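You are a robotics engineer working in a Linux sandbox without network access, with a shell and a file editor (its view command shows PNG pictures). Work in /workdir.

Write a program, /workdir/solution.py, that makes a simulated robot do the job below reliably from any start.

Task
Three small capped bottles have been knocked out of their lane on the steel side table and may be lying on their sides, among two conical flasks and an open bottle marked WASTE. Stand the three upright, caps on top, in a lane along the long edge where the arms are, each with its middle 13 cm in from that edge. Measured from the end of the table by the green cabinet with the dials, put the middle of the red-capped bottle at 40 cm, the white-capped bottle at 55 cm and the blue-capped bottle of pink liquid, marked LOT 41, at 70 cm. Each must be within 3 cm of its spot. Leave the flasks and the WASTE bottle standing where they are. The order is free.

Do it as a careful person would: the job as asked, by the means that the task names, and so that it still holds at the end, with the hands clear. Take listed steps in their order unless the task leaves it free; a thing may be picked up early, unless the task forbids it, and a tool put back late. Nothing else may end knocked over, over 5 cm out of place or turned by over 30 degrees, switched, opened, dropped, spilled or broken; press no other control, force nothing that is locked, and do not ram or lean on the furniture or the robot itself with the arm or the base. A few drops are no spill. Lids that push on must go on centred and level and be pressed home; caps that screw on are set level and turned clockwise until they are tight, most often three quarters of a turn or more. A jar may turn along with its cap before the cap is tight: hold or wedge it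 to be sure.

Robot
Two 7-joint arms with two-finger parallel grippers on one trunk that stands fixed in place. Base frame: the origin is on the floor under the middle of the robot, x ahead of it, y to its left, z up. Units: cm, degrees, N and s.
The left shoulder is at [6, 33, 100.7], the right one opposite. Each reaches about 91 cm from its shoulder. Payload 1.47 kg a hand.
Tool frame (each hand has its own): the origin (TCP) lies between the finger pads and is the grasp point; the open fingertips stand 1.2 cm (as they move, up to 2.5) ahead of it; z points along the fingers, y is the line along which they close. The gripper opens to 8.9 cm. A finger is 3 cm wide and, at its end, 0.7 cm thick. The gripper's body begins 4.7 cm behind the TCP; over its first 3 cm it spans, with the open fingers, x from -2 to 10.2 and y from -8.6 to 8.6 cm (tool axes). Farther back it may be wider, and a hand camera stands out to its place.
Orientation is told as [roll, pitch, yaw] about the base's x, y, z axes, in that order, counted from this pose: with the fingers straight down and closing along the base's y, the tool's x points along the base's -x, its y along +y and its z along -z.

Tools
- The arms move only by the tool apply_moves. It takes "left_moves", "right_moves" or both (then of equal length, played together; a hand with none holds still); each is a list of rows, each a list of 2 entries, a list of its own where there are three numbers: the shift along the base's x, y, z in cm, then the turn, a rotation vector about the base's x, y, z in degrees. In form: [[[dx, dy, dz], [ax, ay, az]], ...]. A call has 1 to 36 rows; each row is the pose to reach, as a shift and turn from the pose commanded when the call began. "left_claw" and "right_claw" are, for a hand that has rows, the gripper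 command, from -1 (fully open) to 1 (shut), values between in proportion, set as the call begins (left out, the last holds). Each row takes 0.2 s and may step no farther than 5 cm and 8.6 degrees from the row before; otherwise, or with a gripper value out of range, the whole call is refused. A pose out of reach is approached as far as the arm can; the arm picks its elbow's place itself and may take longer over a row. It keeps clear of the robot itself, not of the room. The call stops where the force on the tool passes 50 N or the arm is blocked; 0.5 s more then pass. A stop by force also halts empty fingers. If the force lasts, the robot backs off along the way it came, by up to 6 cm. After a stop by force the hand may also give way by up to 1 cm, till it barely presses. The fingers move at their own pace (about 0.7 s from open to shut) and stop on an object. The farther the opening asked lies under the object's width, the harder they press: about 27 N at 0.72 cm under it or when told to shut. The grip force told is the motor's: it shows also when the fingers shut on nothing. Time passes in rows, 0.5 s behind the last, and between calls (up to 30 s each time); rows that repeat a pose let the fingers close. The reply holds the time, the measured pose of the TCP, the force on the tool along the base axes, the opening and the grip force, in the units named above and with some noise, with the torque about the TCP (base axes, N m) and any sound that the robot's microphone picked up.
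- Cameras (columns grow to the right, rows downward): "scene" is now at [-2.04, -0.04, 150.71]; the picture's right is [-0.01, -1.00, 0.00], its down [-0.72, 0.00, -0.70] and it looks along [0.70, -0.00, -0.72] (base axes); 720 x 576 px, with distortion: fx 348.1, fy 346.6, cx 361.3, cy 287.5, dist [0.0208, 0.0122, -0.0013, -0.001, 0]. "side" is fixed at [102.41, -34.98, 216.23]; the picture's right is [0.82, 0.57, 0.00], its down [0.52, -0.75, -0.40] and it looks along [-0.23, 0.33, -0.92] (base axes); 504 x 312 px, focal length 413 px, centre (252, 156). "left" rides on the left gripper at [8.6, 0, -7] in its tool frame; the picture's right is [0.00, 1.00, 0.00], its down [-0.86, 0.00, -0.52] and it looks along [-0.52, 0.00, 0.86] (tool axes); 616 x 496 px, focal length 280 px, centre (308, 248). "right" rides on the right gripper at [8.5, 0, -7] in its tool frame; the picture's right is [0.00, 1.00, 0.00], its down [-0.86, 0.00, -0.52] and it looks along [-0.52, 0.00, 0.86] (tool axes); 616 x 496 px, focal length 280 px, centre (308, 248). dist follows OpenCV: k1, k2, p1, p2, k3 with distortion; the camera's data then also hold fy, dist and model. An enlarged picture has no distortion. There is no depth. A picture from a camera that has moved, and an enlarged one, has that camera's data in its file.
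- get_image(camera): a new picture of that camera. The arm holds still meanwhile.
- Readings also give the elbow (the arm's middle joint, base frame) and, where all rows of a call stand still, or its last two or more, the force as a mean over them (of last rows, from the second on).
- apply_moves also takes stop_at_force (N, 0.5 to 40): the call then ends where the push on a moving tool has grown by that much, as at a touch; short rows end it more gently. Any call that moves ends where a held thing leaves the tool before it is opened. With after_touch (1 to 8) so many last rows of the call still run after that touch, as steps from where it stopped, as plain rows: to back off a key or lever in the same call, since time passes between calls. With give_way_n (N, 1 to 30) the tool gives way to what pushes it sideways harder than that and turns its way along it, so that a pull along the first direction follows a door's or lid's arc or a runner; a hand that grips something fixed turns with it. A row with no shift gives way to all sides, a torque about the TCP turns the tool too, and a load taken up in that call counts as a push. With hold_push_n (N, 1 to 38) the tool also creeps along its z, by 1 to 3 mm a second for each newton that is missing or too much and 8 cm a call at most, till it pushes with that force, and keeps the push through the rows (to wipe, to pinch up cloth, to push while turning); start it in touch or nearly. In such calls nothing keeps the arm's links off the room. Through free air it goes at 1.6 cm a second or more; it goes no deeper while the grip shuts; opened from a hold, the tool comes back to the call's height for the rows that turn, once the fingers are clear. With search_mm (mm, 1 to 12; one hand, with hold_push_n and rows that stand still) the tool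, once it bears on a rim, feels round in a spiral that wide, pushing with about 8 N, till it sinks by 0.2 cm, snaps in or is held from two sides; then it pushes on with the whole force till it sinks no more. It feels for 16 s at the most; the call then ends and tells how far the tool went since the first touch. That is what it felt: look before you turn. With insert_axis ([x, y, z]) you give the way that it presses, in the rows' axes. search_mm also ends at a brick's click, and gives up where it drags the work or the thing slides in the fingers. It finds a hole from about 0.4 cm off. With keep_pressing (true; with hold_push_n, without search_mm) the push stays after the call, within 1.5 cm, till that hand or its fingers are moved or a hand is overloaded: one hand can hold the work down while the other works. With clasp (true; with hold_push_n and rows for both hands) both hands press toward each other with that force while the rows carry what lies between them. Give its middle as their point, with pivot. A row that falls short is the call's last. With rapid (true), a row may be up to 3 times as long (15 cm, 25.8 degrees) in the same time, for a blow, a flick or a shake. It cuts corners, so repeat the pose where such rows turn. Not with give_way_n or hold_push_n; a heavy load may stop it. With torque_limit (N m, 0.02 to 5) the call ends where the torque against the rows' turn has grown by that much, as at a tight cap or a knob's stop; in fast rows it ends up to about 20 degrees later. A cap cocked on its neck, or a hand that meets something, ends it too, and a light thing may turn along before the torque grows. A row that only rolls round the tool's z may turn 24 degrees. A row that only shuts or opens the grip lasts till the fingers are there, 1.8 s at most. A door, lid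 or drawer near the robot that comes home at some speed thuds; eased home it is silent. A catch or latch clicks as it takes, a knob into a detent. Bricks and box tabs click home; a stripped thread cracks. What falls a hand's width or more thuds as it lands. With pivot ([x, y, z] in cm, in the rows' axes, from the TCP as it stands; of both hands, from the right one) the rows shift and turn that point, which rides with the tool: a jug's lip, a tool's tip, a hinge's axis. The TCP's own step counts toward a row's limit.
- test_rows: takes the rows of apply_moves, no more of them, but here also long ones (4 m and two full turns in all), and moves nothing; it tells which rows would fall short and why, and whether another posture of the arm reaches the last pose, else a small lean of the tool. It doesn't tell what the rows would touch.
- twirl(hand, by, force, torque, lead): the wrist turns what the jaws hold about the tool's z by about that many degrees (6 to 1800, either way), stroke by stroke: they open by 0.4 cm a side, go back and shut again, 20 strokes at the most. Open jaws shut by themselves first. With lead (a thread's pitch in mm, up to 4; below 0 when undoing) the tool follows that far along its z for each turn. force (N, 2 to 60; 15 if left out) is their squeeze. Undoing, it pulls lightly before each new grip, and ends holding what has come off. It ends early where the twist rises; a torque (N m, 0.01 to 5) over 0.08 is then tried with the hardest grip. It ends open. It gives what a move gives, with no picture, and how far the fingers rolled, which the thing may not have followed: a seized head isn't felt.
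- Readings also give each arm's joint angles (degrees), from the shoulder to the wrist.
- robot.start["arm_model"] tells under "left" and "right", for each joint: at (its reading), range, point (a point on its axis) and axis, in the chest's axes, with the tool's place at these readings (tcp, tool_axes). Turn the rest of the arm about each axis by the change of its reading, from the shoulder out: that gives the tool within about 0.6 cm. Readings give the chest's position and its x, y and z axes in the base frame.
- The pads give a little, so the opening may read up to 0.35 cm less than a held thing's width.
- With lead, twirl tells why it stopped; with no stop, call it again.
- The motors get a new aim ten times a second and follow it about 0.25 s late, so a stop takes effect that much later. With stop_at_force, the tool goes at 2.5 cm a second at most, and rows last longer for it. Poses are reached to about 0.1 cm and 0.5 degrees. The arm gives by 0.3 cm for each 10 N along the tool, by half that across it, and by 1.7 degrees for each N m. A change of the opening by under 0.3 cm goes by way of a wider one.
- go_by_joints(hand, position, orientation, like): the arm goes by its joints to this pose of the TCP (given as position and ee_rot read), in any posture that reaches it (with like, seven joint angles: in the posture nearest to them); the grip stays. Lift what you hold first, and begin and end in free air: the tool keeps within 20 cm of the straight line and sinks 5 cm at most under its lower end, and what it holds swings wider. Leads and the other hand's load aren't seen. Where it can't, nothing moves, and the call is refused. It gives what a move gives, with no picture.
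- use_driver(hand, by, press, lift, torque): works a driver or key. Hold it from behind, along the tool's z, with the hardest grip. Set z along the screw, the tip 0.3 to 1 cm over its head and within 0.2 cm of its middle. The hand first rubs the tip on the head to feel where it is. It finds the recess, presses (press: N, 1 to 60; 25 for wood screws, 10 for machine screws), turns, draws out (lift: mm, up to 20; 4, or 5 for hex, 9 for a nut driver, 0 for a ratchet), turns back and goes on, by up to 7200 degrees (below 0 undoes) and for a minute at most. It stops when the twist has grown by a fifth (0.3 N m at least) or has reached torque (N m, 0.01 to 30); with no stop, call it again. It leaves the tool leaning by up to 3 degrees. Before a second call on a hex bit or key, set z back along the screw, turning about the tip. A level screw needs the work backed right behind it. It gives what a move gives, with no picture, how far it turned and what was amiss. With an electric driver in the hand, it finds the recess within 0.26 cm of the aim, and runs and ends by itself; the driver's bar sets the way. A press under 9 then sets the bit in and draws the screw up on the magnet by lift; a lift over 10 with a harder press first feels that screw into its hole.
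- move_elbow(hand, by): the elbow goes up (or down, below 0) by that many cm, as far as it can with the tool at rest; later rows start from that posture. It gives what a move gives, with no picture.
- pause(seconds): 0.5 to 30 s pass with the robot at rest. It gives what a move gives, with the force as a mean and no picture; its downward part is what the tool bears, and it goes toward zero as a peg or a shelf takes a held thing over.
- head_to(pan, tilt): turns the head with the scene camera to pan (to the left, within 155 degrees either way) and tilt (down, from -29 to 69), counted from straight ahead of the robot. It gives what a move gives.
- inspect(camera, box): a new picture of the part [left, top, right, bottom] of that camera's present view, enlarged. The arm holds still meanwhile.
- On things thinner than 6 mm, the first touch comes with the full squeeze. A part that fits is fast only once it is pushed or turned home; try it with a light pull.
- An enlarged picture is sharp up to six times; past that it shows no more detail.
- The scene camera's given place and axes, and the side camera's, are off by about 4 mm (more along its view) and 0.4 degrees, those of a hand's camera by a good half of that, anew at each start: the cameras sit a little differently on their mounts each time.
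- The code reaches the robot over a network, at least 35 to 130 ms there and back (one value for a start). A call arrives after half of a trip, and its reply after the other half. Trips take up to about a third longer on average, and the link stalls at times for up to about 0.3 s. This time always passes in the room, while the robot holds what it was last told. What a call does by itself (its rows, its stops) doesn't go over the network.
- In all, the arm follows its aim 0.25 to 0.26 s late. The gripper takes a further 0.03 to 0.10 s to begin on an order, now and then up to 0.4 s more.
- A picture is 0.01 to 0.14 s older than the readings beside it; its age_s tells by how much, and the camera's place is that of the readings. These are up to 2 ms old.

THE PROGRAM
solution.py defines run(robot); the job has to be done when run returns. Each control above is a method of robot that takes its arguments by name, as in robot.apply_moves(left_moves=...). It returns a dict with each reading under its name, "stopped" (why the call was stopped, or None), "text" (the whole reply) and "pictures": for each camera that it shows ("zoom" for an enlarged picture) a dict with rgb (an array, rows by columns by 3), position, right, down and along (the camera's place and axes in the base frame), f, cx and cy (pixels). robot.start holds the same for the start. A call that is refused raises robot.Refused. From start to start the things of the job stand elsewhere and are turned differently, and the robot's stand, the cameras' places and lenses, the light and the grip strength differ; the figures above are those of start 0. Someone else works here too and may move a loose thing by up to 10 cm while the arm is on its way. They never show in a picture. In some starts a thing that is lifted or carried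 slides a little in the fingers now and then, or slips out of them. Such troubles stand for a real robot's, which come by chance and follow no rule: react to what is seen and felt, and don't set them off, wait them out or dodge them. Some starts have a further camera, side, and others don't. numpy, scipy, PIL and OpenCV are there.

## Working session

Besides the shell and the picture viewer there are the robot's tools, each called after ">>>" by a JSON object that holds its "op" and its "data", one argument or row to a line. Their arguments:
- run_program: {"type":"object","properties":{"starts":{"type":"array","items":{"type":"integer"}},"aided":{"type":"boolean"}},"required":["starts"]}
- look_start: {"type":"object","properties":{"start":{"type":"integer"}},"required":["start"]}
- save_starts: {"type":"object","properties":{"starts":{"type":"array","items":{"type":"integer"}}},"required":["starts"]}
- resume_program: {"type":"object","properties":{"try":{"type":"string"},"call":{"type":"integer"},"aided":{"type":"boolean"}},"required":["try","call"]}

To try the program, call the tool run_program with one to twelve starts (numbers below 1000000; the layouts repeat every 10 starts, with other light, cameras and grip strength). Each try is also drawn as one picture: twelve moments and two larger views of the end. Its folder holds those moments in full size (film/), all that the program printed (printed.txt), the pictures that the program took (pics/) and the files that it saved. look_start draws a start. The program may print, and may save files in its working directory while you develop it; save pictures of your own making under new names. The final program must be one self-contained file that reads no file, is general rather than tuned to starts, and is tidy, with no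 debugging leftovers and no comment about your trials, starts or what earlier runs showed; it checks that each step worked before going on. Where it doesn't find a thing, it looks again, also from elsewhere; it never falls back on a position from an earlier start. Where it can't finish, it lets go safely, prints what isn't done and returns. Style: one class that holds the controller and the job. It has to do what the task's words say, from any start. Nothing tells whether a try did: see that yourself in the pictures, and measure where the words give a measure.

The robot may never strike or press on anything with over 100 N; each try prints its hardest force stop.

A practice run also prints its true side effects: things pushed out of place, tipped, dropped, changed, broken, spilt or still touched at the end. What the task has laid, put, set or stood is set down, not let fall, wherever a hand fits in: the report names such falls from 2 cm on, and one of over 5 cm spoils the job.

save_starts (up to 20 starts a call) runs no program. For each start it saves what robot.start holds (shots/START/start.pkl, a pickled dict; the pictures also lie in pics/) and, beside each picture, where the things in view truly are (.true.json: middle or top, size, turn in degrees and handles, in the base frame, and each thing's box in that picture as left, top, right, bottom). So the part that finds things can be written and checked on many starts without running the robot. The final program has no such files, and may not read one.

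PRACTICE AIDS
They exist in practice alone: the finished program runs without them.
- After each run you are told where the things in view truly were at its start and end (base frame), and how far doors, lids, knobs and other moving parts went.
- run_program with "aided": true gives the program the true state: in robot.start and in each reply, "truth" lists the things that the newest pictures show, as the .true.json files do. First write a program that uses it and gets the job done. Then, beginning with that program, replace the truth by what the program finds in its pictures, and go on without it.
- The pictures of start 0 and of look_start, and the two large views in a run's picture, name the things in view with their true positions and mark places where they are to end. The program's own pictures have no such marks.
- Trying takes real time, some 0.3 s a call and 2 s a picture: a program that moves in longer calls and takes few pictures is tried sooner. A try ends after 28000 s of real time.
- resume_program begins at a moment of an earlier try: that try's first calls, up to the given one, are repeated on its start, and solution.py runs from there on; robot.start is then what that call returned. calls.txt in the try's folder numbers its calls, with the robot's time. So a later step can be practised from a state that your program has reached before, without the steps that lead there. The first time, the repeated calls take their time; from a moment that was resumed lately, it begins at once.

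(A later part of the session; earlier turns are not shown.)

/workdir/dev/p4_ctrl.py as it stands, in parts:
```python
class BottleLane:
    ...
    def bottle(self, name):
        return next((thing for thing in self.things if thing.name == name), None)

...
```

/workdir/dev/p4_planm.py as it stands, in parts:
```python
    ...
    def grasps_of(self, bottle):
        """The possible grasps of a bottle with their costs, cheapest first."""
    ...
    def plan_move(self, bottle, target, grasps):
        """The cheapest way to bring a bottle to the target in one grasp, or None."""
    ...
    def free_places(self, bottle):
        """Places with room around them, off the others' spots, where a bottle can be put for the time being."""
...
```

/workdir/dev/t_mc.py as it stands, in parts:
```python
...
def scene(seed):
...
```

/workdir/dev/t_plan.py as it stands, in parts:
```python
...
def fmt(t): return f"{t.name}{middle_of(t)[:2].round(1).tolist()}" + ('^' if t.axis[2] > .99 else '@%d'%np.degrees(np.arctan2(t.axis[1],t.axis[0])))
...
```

```bash
cd /workdir/dev && cat > /tmp/t.py <<'E'
import sys; sys.path.insert(0,'/workdir/dev')
from t_mc import *
for seed in eval(sys.argv[1]):
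    j,d=scene(seed); print(d); b=j.bottle(d.split()[4].split('[')[0]); g=j.grasps_of(b); print('  ',len(g),[(round(float(c),1),x.hand[0],*map(float,x[1:])) for c,x in g[:16:2]])
    out=[]
    for p in j.free_places(b):
        pl=j.plan_move(b,p,g); out.append(fmt(p)[len(b.name):]+(' %.1f'%pl.cost if pl else ' -'))
    print('  ',out)
E
OMP_NUM_THREADS=1 python3 /tmp/t.py 15,119,35,103,59,116,7,107
```

```text
15 drop L9 n2 red[70.5, -14.4]@52 gap 7.6
   20 [(2.0, 'r', -25.0, -1.0, 0.0, 8.9), (2.8, 'r', -25.0, -1.0, -5.0, 8.9), (2.8, 'r', -25.0, 1.0, -5.0, 8.9), (4.0, 'r', -25.0, -1.0, 0.0, 6.8), (4.8, 'r', -25.0, -1.0, -5.0, 6.8), (4.8, 'r', -25.0, 1.0, -5.0, 6.8), (5.0, 'r', -25.0, -1.0, -10.0, 8.9), (5.0, 'r', -25.0, 1.0, -10.0, 8.9)]
   ['[67.0, -19.0]^ -', '[67.0, -19.0]@130 -', '[67.0, -19.0]@-130 -', '[67.0, -19.0]@180 -', '[67.0, -28.0]^ -', '[67.0, -28.0]@130 -', '[67.0, -28.0]@-130 -', '[67.0, -28.0]@180 -', '[70.0, -37.0]^ -', '[70.0, -37.0]@130 -', '[70.0, -37.0]@-130 -', '[70.0, -37.0]@180 -']
119 drop L4 n2 red[64.7, -10.1]@8 gap 3.8
   0 []
   ['[68.0, -16.0]^ -', '[68.0, -16.0]@130 -', '[68.0, -16.0]@-130 -', '[68.0, -16.0]@180 -', '[59.0, -19.0]^ -', '[59.0, -19.0]@130 -', '[59.0, -19.0]@-130 -', '[59.0, -19.0]@180 -', '[62.0, -28.0]^ -', '[62.0, -28.0]@130 -', '[62.0, -28.0]@-130 -', '[62.0, -28.0]@180 -']
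35 drop L1 n1 white[60.9, 3.7]@0 gap 8.8
   60 [(2.0, 'l', -25.0, -1.0, 0.0, 8.9), (2.0, 'r', -25.0, -1.0, 0.0, 8.9), (2.8, 'l', -25.0, -1.0, 5.0, 8.9), (2.8, 'r', -25.0, -1.0, -5.0, 8.9), (2.8, 'r', -25.0, 1.0, -5.0, 8.9), (2.8, 'l', -25.0, -1.0, -5.0, 8.9), (4.0, 'l', -25.0, -1.0, 0.0, 7.4), (4.0, 'r', -25.0, -1.0, 0.0, 7.4)]
   ['[65.0, 4.0]^ -', '[65.0, 4.0]@130 -', '[65.0, 4.0]@-130 -', '[65.0, 4.0]@180 -', '[71.0, -23.0]^ -', '[71.0, -23.0]@130 -', '[71.0, -23.0]@-130 -', '[71.0, -23.0]@180 -', '[62.0, -29.0]^ -', '[62.0, -29.0]@130 -', '[62.0, -29.0]@-130 -', '[62.0, -29.0]@180 -']
103 drop L5 n0 blue[70.5, 12.4]@37 gap 11.9
   36 [(2.0, 'l', -25.0, -1.0, 0.0, 8.9), (2.8, 'l', -25.0, -1.0, -5.0, 8.9), (3.2, 'l', -25.0, -1.0, 5.0, 8.9), (4.0, 'l', -25.0, -1.0, 0.0, 6.8), (4.7, 'r', -25.0, 1.0, 0.0, 8.9), (4.8, 'l', -25.0, 1.0, -5.0, 6.8), (5.0, 'l', -25.0, 1.0, -10.0, 8.9), (5.2, 'l', -25.0, 1.0, 5.0, 6.8)]
   ['[76.0, 16.0]^ -', '[76.0, 16.0]@130 -', '[76.0, 16.0]@-130 -', '[76.0, 16.0]@180 -', '[67.0, 22.0]^ -', '[67.0, 22.0]@130 -', '[67.0, 22.0]@-130 -', '[67.0, 22.0]@180 -', '[76.0, 25.0]^ -', '[76.0, 25.0]@130 -', '[76.0, 25.0]@-130 -', '[76.0, 25.0]@180 -']
59 drop L7 n1 white[63.7, 5.3]@57 gap 4.3
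   28 [(2.0, 'r', -25.0, -1.0, 0.0, 8.9), (2.8, 'r', -25.0, -1.0, 5.0, 8.9), (2.8, 'r', -25.0, 1.0, 5.0, 8.9), (4.0, 'r', -25.0, -1.0, 0.0, 7.4), (4.8, 'r', -25.0, -1.0, 5.0, 7.4), (4.8, 'r', -25.0, 1.0, 5.0, 7.4), (5.0, 'r', -25.0, -1.0, 10.0, 8.9), (5.0, 'r', -25.0, 1.0, 10.0, 8.9)]
   ['[64.0, 4.0]^ -', '[64.0, 4.0]@130 -', '[64.0, 4.0]@-130 -', '[64.0, 4.0]@180 -', '[73.0, 4.0]^ -', '[73.0, 4.0]@130 -', '[73.0, 4.0]@-130 -', '[73.0, 4.0]@180 -', '[76.0, 31.0]^ -', '[76.0, 31.0]@130 -', '[76.0, 31.0]@-130 -', '[76.0, 31.0]@180 -']
116 moved L2 n0 blue[73.7, 9.7]@180 gap 0.7
   0 []
   ['[59.0, 17.0]^ -', '[59.0, 17.0]@130 -', '[59.0, 17.0]@-130 -', '[59.0, 17.0]@180 -', '[62.0, 26.0]^ -', '[62.0, 26.0]@130 -', '[62.0, 26.0]@-130 -', '[62.0, 26.0]@180 -', '[71.0, 35.0]^ -', '[71.0, 35.0]@130 -', '[71.0, 35.0]@-130 -', '[71.0, 35.0]@180 -']
7 drop L9 n1 white[65.5, 2.0]@-45 gap 2.9
   16 [(6.1, 'l', -25.0, -1.0, -5.0, 8.9), (8.1, 'l', -25.0, -1.0, -5.0, 7.4), (8.4, 'l', -25.0, 1.0, -10.0, 8.9), (8.9, 'l', -25.0, 1.0, 0.0, 8.9), (10.4, 'l', -25.0, 1.0, -10.0, 7.4), (10.9, 'l', -25.0, 1.0, 0.0, 7.4), (13.5, 'l', -25.0, 1.0, 5.0, 8.9), (15.5, 'l', -25.0, 1.0, 5.0, 7.4)]
   ['[70.0, -1.0]^ -', '[70.0, -1.0]@130 -', '[70.0, -1.0]@-130 -', '[70.0, -1.0]@180 -', '[76.0, 26.0]^ -', '[76.0, 26.0]@130 -', '[76.0, 26.0]@-130 -', '[76.0, 26.0]@180 -', '[64.0, 32.0]^ -', '[64.0, 32.0]@130 -', '[64.0, 32.0]@-130 -', '[64.0, 32.0]@180 -']
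107 drop L1 n1 white[59.5, -0.9]@27 gap 3.3
   0 []
   ['[65.0, 4.0]^ -', '[65.0, 4.0]@130 -', '[65.0, 4.0]@-130 -', '[65.0, 4.0]@180 -', '[71.0, -23.0]^ -', '[71.0, -23.0]@130 -', '[71.0, -23.0]@-130 -', '[71.0, -23.0]@180 -', '[59.0, -29.0]^ -', '[59.0, -29.0]@130 -', '[59.0, -29.0]@-130 -', '[59.0, -29.0]@180 -']
```

```bash
cd /workdir/dev && ls && cat build.sh && wc -l p*.py && cat p1_head.py p3_plan.py
```

```text
base.py
build.sh
cmp.py
core.py
devtail.py
ev.sh
mont.py
p1_head.py
p2_vision.py
p3_plan.py
p4_ctrl.py
p4_look.py
p4_planm.py
p5_job.py
run_collect.py
run_logged.py
run_look.py
show.py
t_all.py
t_find.py
t_mc.py
t_near.py
t_plan.py
t_table.py
t_table2.py
t_table3.py
util.py
v1.py
v2.py
#!/bin/bash
# usage: build.sh [dev-run-file]
cd /workdir/dev
python3 - "$@" <<'PY'
import sys,os
top=[open(f).read().strip('\n') for f in ('p1_head.py','p2_vision.py','p3_plan.py')]
cls=[open(f).read().strip('\n') for f in ('p4_ctrl.py','p4_look.py','p4_planm.py','p5_job.py') if os.path.exists(f)]
s='\n\n\n'.join([t for t in top if t]+['\n\n'.join(cls)])+'\n'
open('core.py','w').write(s)
if len(sys.argv)>1: s+=open('devtail.py').read()+open(sys.argv[1]).read()
else: s+='\n\ndef run(robot):\n    BottleLane(robot).run()\n'
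open('../solution.py','w').write(s)
PY
python3 -m py_compile ../solution.py; wc -l core.py
  198 p1_head.py
  203 p2_vision.py
   98 p3_plan.py
  113 p4_ctrl.py
   65 p4_look.py
  160 p4_planm.py
   66 p5_job.py
  903 total
"""Stand three capped bottles upright in a lane on the steel side table.

The table and the things on it are found by matching their outlines in the head and hand cameras.
Each bottle is gripped at a lean, turned upright just above the table and set down by touch.
Units are cm, degrees and N. Poses are 4 x 4 matrices in the base frame, paths are arrays of them.
"""

import itertools
from collections import namedtuple
from functools import partial

import cv2
import numpy as np
from scipy.ndimage import gaussian_filter1d
from scipy.optimize import least_squares
from scipy.spatial.transform import Rotation

# The job: distance of each spot from the cabinet end, and of the lane from the near edge.
SPOTS = {"red": 40.0, "white": 55.0, "blue": 70.0}
LANE_INSET = 13.0
SPOT_TOLERANCE = 2.2
ON_TABLE = ["red", "blue", "waste", "white", "flask", "flask"]      # the most distinct first
MOST_MOVES = 20

# Sizes of the table top, and profiles (height, radius) of the things on it.
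TABLE_LENGTH, TABLE_WIDTH, TABLE_THICKNESS = 110.0, 73.0, 4.0
TABLE_BEVEL = 0.25      # its rounded edges show this far under the top
SMALL_BOTTLE = [(0, 2.6), (0.4, 2.8), (7.9, 2.8), (9.3, 1.7), (9.7, 1.95), (11.6, 1.95)]
PROFILES = {
    "red": np.array(SMALL_BOTTLE),
    "blue": np.array(SMALL_BOTTLE),
    "white": np.array([(0, 2.9), (0.4, 3.1), (9.2, 3.1), (10.8, 1.7), (11.25, 1.95), (13.15, 1.95)]),
    "waste": np.array([(0, 3.4), (0.4, 3.6), (12.3, 3.6), (14.4, 1.7), (16.3, 1.6)]),
    "flask": np.array([(0, 3.4), (0.8, 4.2), (11.0, 1.6), (14.5, 1.7)]),
}
# Circles that show on them: height, radius, and the angles of view (see `outline`) at which they show.
SMALL_RINGS = [(0.1, 2.7, -180, 90), (8.0, 2.8, 90, 130), (9.7, 1.95, -90, 90), (11.6, 1.95, -90, 180)]
RINGS = {
    "red": SMALL_RINGS,
    "blue": SMALL_RINGS,
    "white": [(0.1, 3.0, -180, 90), (9.3, 3.1, 90, 130), (11.25, 1.95, -90, 90), (13.15, 1.95, -90, 180)],
    "waste": [(0.1, 3.5, -180, 90), (12.4, 3.6, 90, 135), (14.5, 1.8, -180, 180)],
    "flask": [(0.2, 3.0, -180, 180), (14.5, 1.8, -180, 180)],
}
CAP_COLOURS = {"red": (0.3, 0), "white": (-0.15, -0.15), "blue": (0, 0.3)}      # worth of red and blue on the cap
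CLEAR_SCORES = {"table": 0.2, "red": 0.48, "blue": 0.48, "white": 0.26, "waste": 0.24, "flask": 0.17}
# How far the cameras may sit off their given places (cm) and axes (degrees).
MOUNT_SPREADS = {"scene": [0.4] * 6, "left": [0.22] * 6, "right": [0.22] * 6}
BLURS = 2.0 ** np.arange(0, 4.1, 0.5)       # of the edge fields, in pixels

# The arms.
SIDES = {"left": 1, "right": -1}
UPPER_ARM, FOREARM, HAND_LENGTH, WRIST_OFFSET = 29.8, 35.1, 24.7, 7.6
UPPER_ARM_CRANK, FOREARM_CRANK = 10.2, 12.75
FULL_OPENING = 8.9
TOOL_AT_ZERO = np.diag([-1.0, 1.0, -1.0])
# Balls (x, y, z, radius in tool axes) that cover a hand, its fingers aside.
HAND_BALLS = np.array(
    [(0, y, -6.0, 1.5) for y in (-7.2, 7.2)]
    + [(0, y, -7.0, 2.8) for y in (-3, 0, 3)]
    + [(0, y, -11.0, 3.5) for y in (-2, 2)]
    + [(0, 0, -15, 4.5), (0, 0, -20, 4.8), (0, 0, -27, 6.0)]
    + [(8.8, 0, -7.8, 2.1), (5.5, 0, -10.3, 1.3), (-4.0, 0, -10, 2.5)]
)

# Grips: lean of the hand toward the cap, side of the hand camera (1: by the cap), cost.
GRIPS = [(25, 1, 0), (15, 1, 1), (35, 1, 1), (45, 1, 2), (45, -1, 3),
         (0, 1, 2), (0, -1, 2), (25, -1, 2), (-25, 1, 2), (-25, -1, 2)]
TIP_CLEARANCE = 0.45    # of the fingertips over the table
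CARRY_HEIGHT = 1.2      # of the bottle's lowest point over the table
APPROACH = 10.0         # straight way in and out along the fingers
SAFE_HEIGHT = 25.0      # of the TCP over the table, clear of everything on it
WANTED_ROOM = 3.0       # clearance beyond which a way is no better
STUCK_COST = 150.0      # of a bottle that no single move brings to its spot
DETOUR_COST = 5.0       # of putting a bottle down on the way
EASY_COST = 28.0        # of a job for which no detour is worth looking for

# Where the hands wait and look from (ahead, aside, over the shoulder, turned inward by, dipped by),
# and the head's pan and tilt.
OUTLOOKS = [(46, 31, 15, 38, 20, 0, 42), (56, 31, 22, 58, 35, -10, 42), (44, 27, 11, 15, 15, 10, 38)]

UP = np.array([0.0, 0.0, 1.0])

Thing = namedtuple("Thing", "name foot axis")       # foot: middle of its bottom; axis: toward its top
View = namedtuple("View", "camera eye axes lens focal edges colours")
Grasp = namedtuple("Grasp", "hand lean camera twist opening")
Plan = namedtuple("Plan", "cost grasp target route")


# ---------------------------------------------------------------- geometry

def unit(v):
    return v / np.maximum(np.linalg.norm(v, axis=-1, keepdims=True), 1e-9)


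def dot(a, b):
    return np.sum(a * b, axis=-1)


def heading(degrees):
    """Level unit vector(s) of the given azimuth."""
    angle = np.radians(degrees)
    return np.stack([np.cos(angle), np.sin(angle), np.zeros_like(angle)], axis=-1)


def angle_about(axis, a, b):
    """Signed angle from a to b round the axis."""
    return np.degrees(np.arctan2(dot(np.cross(a, b), axis), dot(a, b) - dot(a, axis) * dot(b, axis)))


def turn(vector):
    return Rotation.from_rotvec(vector, degrees=True).as_matrix()


def turn_vector(matrix):
    return Rotation.from_matrix(matrix).as_rotvec(degrees=True)


def swing(a, b):
    """Rotation vector of the shortest turn from direction a to direction b."""
    return unit(np.cross(a, b)) * np.degrees(np.arccos(np.clip(a @ b, -1, 1)))


def make_pose(rotation, position):
    shape = np.broadcast_shapes(np.shape(rotation)[:-2], np.shape(position)[:-1])
    pose = np.tile(np.eye(4), shape + (1, 1))
    pose[..., :3, :3], pose[..., :3, 3] = rotation, position
    return pose


def frame(origin, z, toward_x):
    x = unit(toward_x - z * (toward_x @ z))
    return make_pose(np.column_stack([x, np.cross(z, x), z]), origin)


def shifted(pose, shift):
    return make_pose(pose[..., :3, :3], pose[..., :3, 3] + shift)


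def transform(pose, points):
    return points @ np.swapaxes(pose[..., :3, :3], -1, -2) + pose[..., None, :3, 3]


def resample(poses, step, turn_step=7.5):
    """The way through the poses, without the first, in rows no longer than the given steps."""
    rows = []
    for a, b in zip(poses[:-1], poses[1:]):
        shift, vector = b[:3, 3] - a[:3, 3], turn_vector(b[:3, :3] @ a[:3, :3].T)
        count = int(max(np.linalg.norm(shift) / step, np.linalg.norm(vector) / turn_step)) + 1
        share = np.arange(1, count + 1)[:, None] / count
        rows.append(make_pose(turn(share * vector) @ a[:3, :3], a[:3, 3] + share * shift))
    return np.concatenate(rows)


def grid(*axes):
    return np.stack(np.meshgrid(*axes, indexing="ij"), axis=-1).reshape(-1, len(axes)).astype(float)


def height_of(name):
    return PROFILES[name][-1, 0]


def radius_of(name):
    return PROFILES[name][:, 1].max()


def middle_of(thing):
    return thing.foot + thing.axis * height_of(thing.name) / 2


def is_upright(thing):
    return thing.axis[2] > 0.9


def distance_to(thing, points):
    """Distance of points from a thing's surface, below zero inside it."""
    profile = PROFILES[thing.name]
    offset = points - thing.foot
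    along = offset @ thing.axis
    across = np.sqrt(np.maximum(dot(offset, offset) - along ** 2, 0))
    levels = np.linspace(0, profile[-1, 0], 18)
    beyond = across[..., None] - np.interp(levels, *profile.T)
    outside = np.hypot(np.maximum(beyond, 0), along[..., None] - levels).min(axis=-1)
    inside = np.maximum(across - np.interp(along, *profile.T), np.maximum(-along, along - levels[-1]))
    return np.where(inside < 0, inside, outside)


def level_distance(a, b):
    return np.linalg.norm((a - b)[..., :2], axis=-1)


def is_near(a, b):
    return level_distance(middle_of(a), middle_of(b)) < 1.8 and a.axis @ b.axis > 0.98


def room_at(points, things):
    """Distance to the nearest thing from just over each point on the table."""
    return np.min([np.full(len(points), np.inf), *(distance_to(thing, points + 2.5 * UP) for thing in things)], axis=0)
# ---------------------------------------------------------------- ways of the hand

def arm_posture(shoulder, poses):
    """Joint angles, wrist point and forearm direction along a path, with the elbow up."""
    side = np.sign(shoulder[1])
    fingers = poses[:, :3, 2]
    wrist = behind = poses[:, :3, 3] - HAND_LENGTH * fingers
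    for _ in range(6):
        reach = wrist - shoulder
        span = np.clip(np.linalg.norm(reach, axis=1), 10, UPPER_ARM + FOREARM - 0.01)
        outward, rise = unit(reach * (1, 1, 0)), np.arcsin(unit(reach)[:, 2])
        at_shoulder = np.arccos((span ** 2 + UPPER_ARM ** 2 - FOREARM ** 2) / (2 * span * UPPER_ARM))
        at_wrist = np.arccos((span ** 2 + FOREARM ** 2 - UPPER_ARM ** 2) / (2 * span * FOREARM))
        slope = (rise - at_wrist - np.radians(FOREARM_CRANK))[:, None]
        forearm = outward * np.cos(slope) + UP * np.sin(slope)
        bend = unit(forearm - fingers * dot(forearm, fingers)[:, None])
        wrist = behind - WRIST_OFFSET * bend
    joints = np.column_stack([
        -side * np.degrees(np.arctan2(outward[:, 1], outward[:, 0])),
        90 - np.degrees(rise + at_shoulder) - UPPER_ARM_CRANK,
        np.zeros(len(poses)),
        np.degrees(at_shoulder + at_wrist) + UPPER_ARM_CRANK + FOREARM_CRANK,
        -side * angle_about(forearm, -UP, fingers),
        np.degrees(np.arccos(np.clip(dot(forearm, fingers), -1, 1))),
        -side * angle_about(fingers, bend, poses[:, :3, 0]),
    ])
    return np.unwrap(joints, period=360, axis=0), wrist, forearm


def penalty(value, free, limit, weight):
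    """Zero up to `free`, growing to `weight` at `limit`, infinite beyond it."""
    share = (value - free) / (limit - free)
    return np.inf if share > 1 else weight * max(share, 0) ** 2


def fingertip_lead(opening):
    """How far the fingertips stand ahead of the TCP."""
    return np.interp(opening, [3.5, 5.6, 7.5, FULL_OPENING], [2.5, 2.25, 1.8, 1.2])


def finger_balls(opening):
    lead, half = fingertip_lead(opening), opening / 2
    one = [(x, half + 0.35, lead - 0.4, 0.45) for x in (-1.1, 0, 1.1)]
    one += [(x, half + 0.75, lead - back, 0.85) for x in (-0.8, 0.8) for back in (1.6, 3.2)]
    one += [(0, half + 1.3, lead - 4.6, 1.3)]
    return np.vstack([one, np.array(one) * (1, -1, 1, 1)])


def bottle_balls(name):
    """Balls (in the bottle's frame) that cover a bottle."""
    radius, profile = radius_of(name), PROFILES[name]
    rim = np.column_stack([heading(np.arange(0, 360, 45.0)) * (radius - 0.6) + 0.6 * UP, np.full(8, 0.6)])
    core = [(0, 0, level, radius) for level in np.linspace(radius, profile[2, 0] - 0.5, 3)]
    return np.vstack([rim, core, [(0, 0, profile[-1, 0] - 1.2, 2.2)]])


def bottle_frame(bottle, twist):
    """Frame at the foot of a bottle that is turned on the spot by `twist`: z along it, x toward the hand."""
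    axis = turn(twist * UP) @ bottle.axis
    foot = middle_of(bottle) - axis * height_of(bottle.name) / 2
    return frame(foot, axis, heading(twist) if is_upright(bottle) else UP)


def hold_on(bottle, grasp):
    """The tool's pose in the bottle's frame: as deep as it can be with the bottle lying on the table."""
    lean, radius, height = np.radians(grasp.lean), radius_of(bottle.name), height_of(bottle.name)
    fingers = -np.array([np.cos(lean), 0, np.sin(lean)])
    tip_drop = 1.4 * abs(np.sin(lean)) + fingertip_lead(2 * radius) * np.cos(lean)
    short_of_axis = max(0, (tip_drop + TIP_CLEARANCE - radius) / np.cos(lean))
    level = height - 5.0 if grasp.lean > 40 else height / 2 - 0.2
    return frame(level * UP - short_of_axis * fingers, fingers, grasp.camera * UP)


def grasp_pose(bottle, grasp):
    return bottle_frame(bottle, grasp.twist) @ hold_on(bottle, grasp)


def carry_path(held, name, target, route, top):
    """Poses of the bottle's frame from `held` to just over the target, low over the table.

    A route is (yaw, first, second, lift): the bottle's middle goes to `first`, turns on the way
    to `second` and goes on to the target, with its lowest point `lift` over the table top.
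    """
    yaw, first, second, lift = route
    half = height_of(name) / 2
    tilt = swing(held[:3, 2], turn(-yaw * UP) @ target.axis)
    corners = np.array([held[:3, 3] + half * held[:3, 2], first, second, middle_of(target)]) * (1, 1, 0)
    counts = np.linalg.norm(np.diff(corners, axis=0), axis=1) / 1.8
    counts[1] = max(counts[1], np.hypot(yaw, np.linalg.norm(tilt)) / 7.4)
    marks = np.concatenate([[0], np.cumsum(counts + 1e-3)])
    steps = np.linspace(min(0.6, marks[-1]), marks[-1], int(marks[-1]) + 2)
    share = np.interp(steps, marks, [0, 0, 1, 1])[:, None]
    rotations = turn(share * yaw * UP) @ turn(share * tilt) @ held[:3, :3]
    middles = np.column_stack([np.interp(steps, marks, column) for column in corners.T])
    rise = np.clip(np.abs(rotations[:, 2, 2]), 0, 1)
    middles[:, 2] = top + lift + half * rise + radius_of(name) * np.sqrt(1 - rise ** 2)
    path = make_pose(rotations, middles - half * rotations[:, :, 2])
    return np.concatenate([path[:-1], shifted(path[-1], -np.arange(0, lift - CARRY_HEIGHT + 0.1, 1.5)[:, None] * UP)])
```

```bash
cd /workdir/dev && cat p4_ctrl.py p4_look.py
```

```text
class BottleLane:
    """Controls the robot and does the job."""

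    def __init__(self, robot):
        self.robot = robot
        self.state = robot.start
        chest = make_pose(np.transpose(self.state["chest axes"]), self.state["chest position"])
        self.shoulders = {hand: transform(chest, np.array(arm["point"]))[0]
                          for hand, arm in self.state["arm_model"].items()}
        self.table = None       # frame at the near corner by the cabinet: x inward, y along the edge
        self.outlook = self.head = None
        self.mount_errors = {camera: np.zeros(6) for camera in MOUNT_SPREADS}
        self.things = []
        self.failures = []      # (bottle, hand, lean, camera) of grasps that went wrong
        self.least_room = 0.4

    @property
    def top(self):
        return self.table[2, 3]

    def things_but(self, name):
        return [thing for thing in self.things if thing.name != name]

    def bottle(self, name):
        return next((thing for thing in self.things if thing.name == name), None)

    def on_table(self, inset, from_end):
        return self.table[:3] @ (inset, from_end, 0, 1)

    def spot(self, name):
        return self.on_table(LANE_INSET, SPOTS[name])

    def is_done(self, name):
        bottle = self.bottle(name)
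        return bool(bottle) and is_upright(bottle) and level_distance(bottle.foot, self.spot(name)) < SPOT_TOLERANCE

    def left_to_do(self):
        return tuple(name for name in SPOTS if self.bottle(name) and not self.is_done(name))

    # ------------------------------------------------------------ moving

    def pose(self, hand):
        rotation = Rotation.from_euler("xyz", self.state[f"{hand}_ee_rot"], degrees=True).as_matrix()
        return make_pose(rotation @ TOOL_AT_ZERO, self.state[f"{hand}_position"])

    def rows(self, hand, path):
        now = self.pose(hand)
        return np.stack([path[:, :3, 3] - now[:3, 3], turn_vector(path[:, :3, :3] @ now[:3, :3].T)], axis=1)

    def is_at(self, hand, pose):
        shift, angle = np.linalg.norm(self.rows(hand, pose[None])[0], axis=1)
        return shift < 0.7 and angle < 4

    def move(self, hand, poses, step=3.5, **options):
        """Go through the poses, keeping the elbow up; True if the last one was reached."""
        path = resample([self.pose(hand), *poses], step)
        for part in np.array_split(path, (len(path) - 1) // 12 + 1):
            rows = self.rows(hand, resample([self.pose(hand), *part], 4.8, 8.4))
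            self.state = self.robot.apply_moves(**{f"{hand}_moves": rows.tolist()}, **options)
            if self.state["stopped"] or not self.is_at(hand, part[-1]):
                return False
            self.keep_elbow_up(hand)
        return True

    def keep_elbow_up(self, hand):
        joints = arm_posture(self.shoulders[hand], self.pose(hand)[None])[0][0]
        highest = self.shoulders[hand][2] + UPPER_ARM * np.cos(np.radians(joints[1] + UPPER_ARM_CRANK))
        sag = highest - self.state[f"{hand}_elbow"][2]
        if sag > 3:
            self.state = self.robot.move_elbow(hand=hand, by=float(sag))

    def can_follow(self, hand, path):
        path = path[np.unique(np.linspace(0, len(path) - 1, 36).round().astype(int))]
        return "fall short" not in self.robot.test_rows(**{f"{hand}_moves": self.rows(hand, path).tolist()})["text"]

    def travel(self, hand, pose):
        """Go through free air to a pose, ending with the elbow up."""
        angles = Rotation.from_matrix(pose[:3, :3] @ TOOL_AT_ZERO.T).as_euler("xyz", degrees=True)
        joints = arm_posture(self.shoulders[hand], pose[None])[0][0]
        try:
            self.state = self.robot.go_by_joints(hand=hand, position=pose[:3, 3].tolist(),
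                                                 orientation=angles.tolist(), like=joints.tolist())
        except self.robot.Refused:
            return self.move(hand, [pose])
        return self.is_at(hand, pose)

    def set_opening(self, hand, opening):
        if abs(self.state[f"{hand}_width"] - opening) > 0.2:
            claw = float(np.clip(1 - 2 * opening / FULL_OPENING, -1, 1))
            still = [[[0, 0, 0], [0, 0, 0]]] * 2
            self.state = self.robot.apply_moves(**{f"{hand}_moves": still, f"{hand}_claw": claw})

    def holds(self, hand, name):
        return abs(self.state[f"{hand}_width"] + 0.15 - 2 * radius_of(name)) < 0.55

    def take_outlook(self, outlook):
        """Bring the hands beside the lane, where their cameras and the head's overlook the table."""
        ahead, aside, above, azimuth, dip, pan, tilt = outlook
        for hand, side in SIDES.items():
            fingers = heading(-side * azimuth) * np.cos(np.radians(dip)) - UP * np.sin(np.radians(dip))
            pose = frame((ahead, side * aside, self.shoulders[hand][2] + above), fingers, UP)
            if not self.is_at(hand, pose):
                self.travel(hand, pose)
        if outlook != self.outlook:
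            self.state = self.robot.head_to(pan=pan, tilt=tilt)
            self.outlook, self.head = outlook, self.view("scene")

    def withdraw(self, hand):
        """Back out along the fingers and rise clear of the things on the table."""
        high, near, _ = self.way_in(self.pose(hand))
        if self.pose(hand)[2, 3] < self.top + SAFE_HEIGHT - 1:
            self.move(hand, [near], step=2.0)
            self.move(hand, [high])
    # ------------------------------------------------------------ looking

    def view(self, camera, box=None):
        if box:
            picture = self.robot.inspect(camera=camera, box=box)["pictures"]["zoom"]
        else:
            picture = self.robot.get_image(camera=camera)["pictures"][camera]
        return remounted(make_view(camera, picture), self.mount_errors)

    def views_of(self, points):
        """Views from the head, enlarged to the part that holds the points, and from both hands."""
        rays = (points - self.head.eye) @ self.head.lens.T
        pixels = np.clip(rays[:, :2] / rays[:, 2:], 0, self.head.colours.shape[1::-1]).astype(int)
        box = pixels.min(axis=0).tolist() + pixels.max(axis=0).tolist()
        return [self.view("scene", box), *map(self.view, SIDES)]

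    def table_points(self, spacing, things):
        """A grid of points on the table top that the things leave free."""
        points = transform(self.table, grid(np.arange(3, TABLE_WIDTH - 2, spacing),
                                            np.arange(3, TABLE_LENGTH - 2, spacing), [0]))
        return points[room_at(points, things) > 1.2]

    def locate_table(self):
        views = [make_view(camera, self.robot.start["pictures"][camera]) for camera in MOUNT_SPREADS]
        for outlook in OUTLOOKS:
            self.take_outlook(outlook)
            views += [self.head, *map(self.view, SIDES)]
            place, score = find_table(views)
            if score > CLEAR_SCORES["table"]:
                self.table, self.mount_errors = adjust_cameras(views, place)
                return True
        return False

    def survey(self):
        """Find everything on the table afresh, adding views from other outlooks till all of it shows."""
        views = []
        for outlook, demand in zip(OUTLOOKS, (1, 0.9, 0.75)):
            self.take_outlook(outlook)
            views += self.views_of(self.table_points(4, []))
            self.things = []
            for name in ON_TABLE:
                thing, score = find_resting(views, name, self.table_points(1.5, self.things), 1.5)
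                if score > demand * CLEAR_SCORES[name]:
                    self.things.append(thing)
            if len(self.things) == len(ON_TABLE):
                return

    def look_closely(self, hand, bottle):
        """With the hand before a bottle, note what was moved meanwhile; the bottle, if it is still there."""
        views = self.views_of(self.table_points(4, []))
        for index, thing in enumerate(self.things):
            points = self.table_points(1.5, self.things[:index] + self.things[index + 1:])
            points = points[level_distance(points, middle_of(thing)) < 12]
            seen, score = find_resting(views, thing.name, points, 1.5)
            if score > 0.8 * CLEAR_SCORES[thing.name] and not is_near(seen, thing):
                self.things[index] = seen
        around = grid(*[np.arange(-6, 6.1, 0.75)] * 2, [self.top]) + middle_of(bottle) * (1, 1, 0)
        seen, score = find_resting([self.view(hand)], bottle.name, around, 0.75)
        return seen if score > 0.9 * CLEAR_SCORES[bottle.name] and is_near(seen, bottle) else None

    def look_in_hand(self, hand, expected):
        """The held bottle as the cameras show it, or as expected where they don't show it clearly."""
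        views = self.views_of(middle_of(expected) + grid(*[(-12, 12)] * 3))
        seen, score = find_held(views, expected, self.pose(hand))
        return seen if score > 0.8 * CLEAR_SCORES[expected.name] else expected
```

```bash
cd /workdir/dev && cat p4_planm.py p5_job.py
```

```text
    # ------------------------------------------------------------ planning

    def way_in(self, pose):
        """From the safe height down to a pose, the last stretch along the fingers."""
        near = shifted(pose, -APPROACH * pose[:3, 2])
        return np.array([shifted(near, UP * max(self.top + SAFE_HEIGHT - near[2, 3], 0)), near, pose])

    def way_cost(self, hand, path, opening, others, load=None):
        """Cost of a path of the tool for cramped room and awkward joints; infinite if it can't be gone."""
        shoulder = self.shoulders[hand]
        joints, wrist, forearm = arm_posture(shoulder, path)
        cost = (penalty(np.linalg.norm(wrist - shoulder, axis=1).max(), 61, 64.3, 4)
                + penalty(joints[:, 3].max(), 145, 165, 4)
                + penalty(np.abs(joints[:, 4]).max(), 135, 170, 6)
                + penalty(joints[:, 5].min(), 28, 8, 8)
                + penalty(joints[:, 5].max(), 120, 150, 4)
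                + penalty(np.abs(joints[:, 6]).max(), 150, 173, 8))
        if np.isinf(cost):
            return cost
        balls = np.vstack([HAND_BALLS, finger_balls(opening)])
        arm = wrist[:, None] - np.arange(0, 33, 8)[:, None] * forearm[:, None]
        points = np.concatenate([arm, transform(path, balls[:, :3])], axis=1)
        radii = np.concatenate([np.full(arm.shape[1], 6.5), balls[:, 3]])

        bulky = arm.shape[1] + len(HAND_BALLS)
        inset, from_end, above = np.moveaxis(transform(np.linalg.inv(self.table), points[:, :bulky]), -1, 0)
        to_table = np.hypot(np.minimum(inset, 0), np.maximum(above, 0))
        cost += penalty((np.minimum(to_table, from_end + 5) - radii[:bulky]).min(), 2.5, 0.6, 4)

        room = np.full(len(path), WANTED_ROOM)
        for thing in others:
            room = np.minimum(room, (distance_to(thing, points) - radii).min(axis=1))
            if load is not None:
                gaps = (distance_to(thing, transform(path, load[:, :3])) - load[:, 3]).min(axis=1)
                leaving = np.logical_and.accumulate(gaps >= np.maximum.accumulate(gaps) - 0.15)
                room = np.minimum(room, np.where(leaving, WANTED_ROOM, gaps))
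        return cost + (np.inf if room.min() < self.least_room else 2 * (WANTED_ROOM - room.min()) ** 2)

    def entry_cost(self, grasp, pose, others):
        return self.way_cost(grasp.hand, resample(self.way_in(pose)[[0, 0, 1, 2]], 1.5), grasp.opening, others)

    def grasps_of(self, bottle):
        """The possible grasps of a bottle with their costs, cheapest first."""
        others = self.things_but(bottle.name)
        twists = np.arange(0, 360, 15) if is_upright(bottle) else (0, -5, 5, -10, 10)
        openings = (FULL_OPENING, 2 * radius_of(bottle.name) + 1.2)
        found = []
        for hand, (lean, camera, cost), twist, opening in itertools.product(SIDES, GRIPS, twists, openings):
            if is_upright(bottle) and lean <= 0:
                continue
            grasp = Grasp(hand, lean, camera, twist, opening)
            cost += 2 * (opening < FULL_OPENING) + (0 if is_upright(bottle) else 0.03 * twist ** 2)
            cost += 4 * self.failures.count((bottle.name, hand, lean, camera))
            found.append((cost + self.entry_cost(grasp, grasp_pose(bottle, grasp), others), grasp))
        return sorted(pair for pair in found if np.isfinite(pair[0]))

    def routes(self, bottle, target, yaw):
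        """Routes from a bottle's place to the target with their costs, cheapest first."""
        start, end = middle_of(bottle) * (1, 1, 0), middle_of(target) * (1, 1, 0)
        inward, along = self.table[:3, 0], self.table[:3, 1]
        level = start - inward * max((start - end) @ inward, 0)
        firsts = [start, start - 3 * inward, start - 6 * inward, level, level - 5 * inward, end,
                  level - 6 * along, level + 6 * along, start - 6 * bottle.axis * (1, 1, 0)]
        pairs = [(a, b) for a in firsts for b in (a, end, end - 6 * inward)]
        pairs = np.unique(np.round(pairs, 2), axis=0)
        found = []
        for (first, second), extra in itertools.product(pairs, (0, 7.5, 16.5)):
            legs = np.linalg.norm(np.diff([start, first, second, end], axis=0), axis=1)
            inset = min((point - self.table[:3, 3]) @ inward for point in (first, second))
            cost = legs @ (0.08, 0.05, 0.08) + penalty(inset, LANE_INSET, 5.5, 4) + 3 * extra
            found.append((cost, (yaw, first, second, CARRY_HEIGHT + extra)))
        return sorted(found, key=lambda pair: pair[0])

    def tool_path(self, bottle, grasp, target, route):
        """The tool's path with the bottle in it, from the lift to just over the target."""
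        held = bottle_frame(bottle, grasp.twist)
        return carry_path(held, bottle.name, target, route, self.top) @ hold_on(bottle, grasp)

    def plan_move(self, bottle, target, grasps):
        """The cheapest way to bring a bottle to the target in one grasp, or None."""
        others = self.things_but(bottle.name)
        balls = bottle_balls(bottle.name)
        if is_upright(target):
            yaws = np.arange(-195, 196, 15.0)
        else:
            yaws = angle_about(UP, bottle.axis, target.axis) % 360 - np.array([0, 360])
        endings = []
        for grasp_cost, grasp in grasps[:16]:
            held = bottle_frame(bottle, grasp.twist)
            hold = hold_on(bottle, grasp)
            for yaw in yaws:
                yawed = turn(yaw * UP) @ held[:3, :3]
                placed = make_pose(turn(swing(yawed[:, 2], target.axis)) @ yawed, target.foot)
                cost = grasp_cost + abs(yaw) / 120 + self.entry_cost(grasp, placed @ hold, others)
                if np.isfinite(cost):
                    endings.append((cost, grasp, yaw, hold))

        best = Plan(np.inf, None, None, None)
        for base, grasp, yaw, hold in sorted(endings, key=lambda ending: ending[0])[:24]:
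            load = np.column_stack([transform(np.linalg.inv(hold), balls[:, :3]), balls[:, 3]])
            for route_cost, route in self.routes(bottle, target, yaw):
                if base + route_cost >= best.cost - 0.5:
                    break
                path = self.tool_path(bottle, grasp, target, route)
                cost = base + route_cost + self.way_cost(grasp.hand, path, 2 * radius_of(bottle.name), others, load)
                if cost < best.cost:
                    best = Plan(cost, grasp, target, route)
        return best if best.grasp else None

    def target_of(self, name):
        """The bottle on its spot, or as little beside it as the things around allow."""
        shifts = grid(*[np.arange(-1.2, 1.3, 0.6)] * 2, [0])
        room = np.minimum(room_at(self.spot(name) + shifts, self.things_but(name)), radius_of(name) + 2)
        return Thing(name, self.spot(name) + shifts[np.argmax(room - 0.3 * np.linalg.norm(shifts, axis=1))], UP)

    def free_places(self, bottle):
        """Places with room around them, off the others' spots, where a bottle can be put for the time being."""
        name = bottle.name
        points = transform(self.table, grid(range(12, 25, 3), range(19, 92, 3), [0]))
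        taken = self.things_but(name) + [Thing(other, self.spot(other), UP) for other in SPOTS if other != name]

        def worth(points):
            return np.minimum(room_at(points, taken), 13) - 0.15 * level_distance(points, middle_of(bottle))

        for point in best_of(worth, points, 8, 3):
            yield Thing(name, point, UP)
            if not is_upright(bottle):
                for axis in heading(np.array([130, 230, 180])) @ self.table[:3, :3].T:
                    yield thing_at(name, np.append(point + radius_of(name) * UP, axis))

    def cost_after(self, plan, known):
        """Cost of a move and of all that is left to do after it."""
        before, self.things = self.things, self.things_but(plan.target.name) + [plan.target]
        cost = plan.cost + self.best_order(known)[0]
        self.things = before
        return cost

    def best_order(self, known):
        """Cost of bringing the bottles straight to their spots in the best order, and its first move."""
        names = self.left_to_do()
        if names not in known:
            known[names] = STUCK_COST * len(names), None
            for bottle in map(self.bottle, names):
                plan = self.plan_move(bottle, self.target_of(bottle.name), self.grasps_of(bottle))
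                if plan and (cost := self.cost_after(plan, known)) < known[names][0]:
                    known[names] = cost, plan
        return known[names]

    def next_move(self):
        """The best move to a spot or, where that is hard, one that first turns a bottle or makes room."""
        cost, best = self.best_order({})
        for bottle in filter(None, map(self.bottle, sorted(SPOTS, key=self.is_done))):
            if cost < EASY_COST:
                break
            grasps = self.grasps_of(bottle)
            detours = filter(None, (self.plan_move(bottle, place, grasps) for place in self.free_places(bottle)))
            for plan in sorted(detours, key=lambda plan: plan.cost)[:3]:
                if cost >= EASY_COST and (total := DETOUR_COST + self.cost_after(plan, {})) < cost:
                    cost, best = total, plan
        return best
    # ------------------------------------------------------------ the job

    def pick_up(self, plan):
        """Grip the bottle. Returns the tool's path to the target, or None if the bottle isn't in the hand."""
        grasp, hand, bottle = plan.grasp, plan.grasp.hand, self.bottle(plan.target.name)
        high, near, _ = self.way_in(grasp_pose(bottle, grasp))
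        if not (self.travel(hand, high) and self.move(hand, [near])):
            return None
        bottle = self.look_closely(hand, bottle)
        if bottle is None or np.isinf(self.entry_cost(grasp, grasp_pose(bottle, grasp), self.things_but(bottle.name))):
            return None
        plan = self.plan_move(bottle, plan.target, [(0, grasp)])
        if plan is None:
            return None
        way = resample(self.way_in(grasp_pose(bottle, grasp))[[1, 1, 2]], 2.0)
        path = self.tool_path(bottle, grasp, plan.target, plan.route)
        if not self.can_follow(hand, np.concatenate([way, path])):
            return None
        self.set_opening(hand, grasp.opening)
        if not self.move(hand, way, stop_at_force=8):
            return None
        self.set_opening(hand, 0)
        return path if self.holds(hand, bottle.name) else None

    def deliver(self, hand, path, target):
        """Carry the bottle to the target, make up for any slide in the fingers and set it down."""
        arrived = self.move(hand, path)
        if not self.holds(hand, target.name):
            return False
        if arrived:
            over = target._replace(foot=target.foot + CARRY_HEIGHT * UP)
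            seen = self.look_in_hand(hand, over)
            rotation = turn(swing(seen.axis, over.axis))
            self.move(hand, [make_pose(rotation, over.foot - rotation @ seen.foot) @ self.pose(hand)])
        else:
            gone = np.linalg.norm(self.rows(hand, path), axis=2).sum(axis=1).argmin()
            self.move(hand, path[gone::-1])
        self.move(hand, [shifted(self.pose(hand), -3.3 * UP)], step=0.3, stop_at_force=4)
        return arrived

    def let_go(self, hand, opening):
        self.set_opening(hand, opening)
        self.withdraw(hand)
        self.set_opening(hand, FULL_OPENING)

    def carry_out(self, plan):
        hand = plan.grasp.hand
        path = self.pick_up(plan)
        if path is None or not self.deliver(hand, path, plan.target):
            self.failures.append((plan.target.name, *plan.grasp[:3]))
        self.let_go(hand, plan.grasp.opening)

    def run(self):
        if not self.locate_table():
            print("Not done: the table wasn't found.")
            return
        self.survey()
        for _ in range(MOST_MOVES):
            plan = self.next_move()
            if plan is None:
                break
            self.carry_out(plan)
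            self.survey()
        for name in SPOTS:
            if not self.is_done(name):
                print(f"Not done: the {name}-capped bottle isn't standing on its spot.")
```

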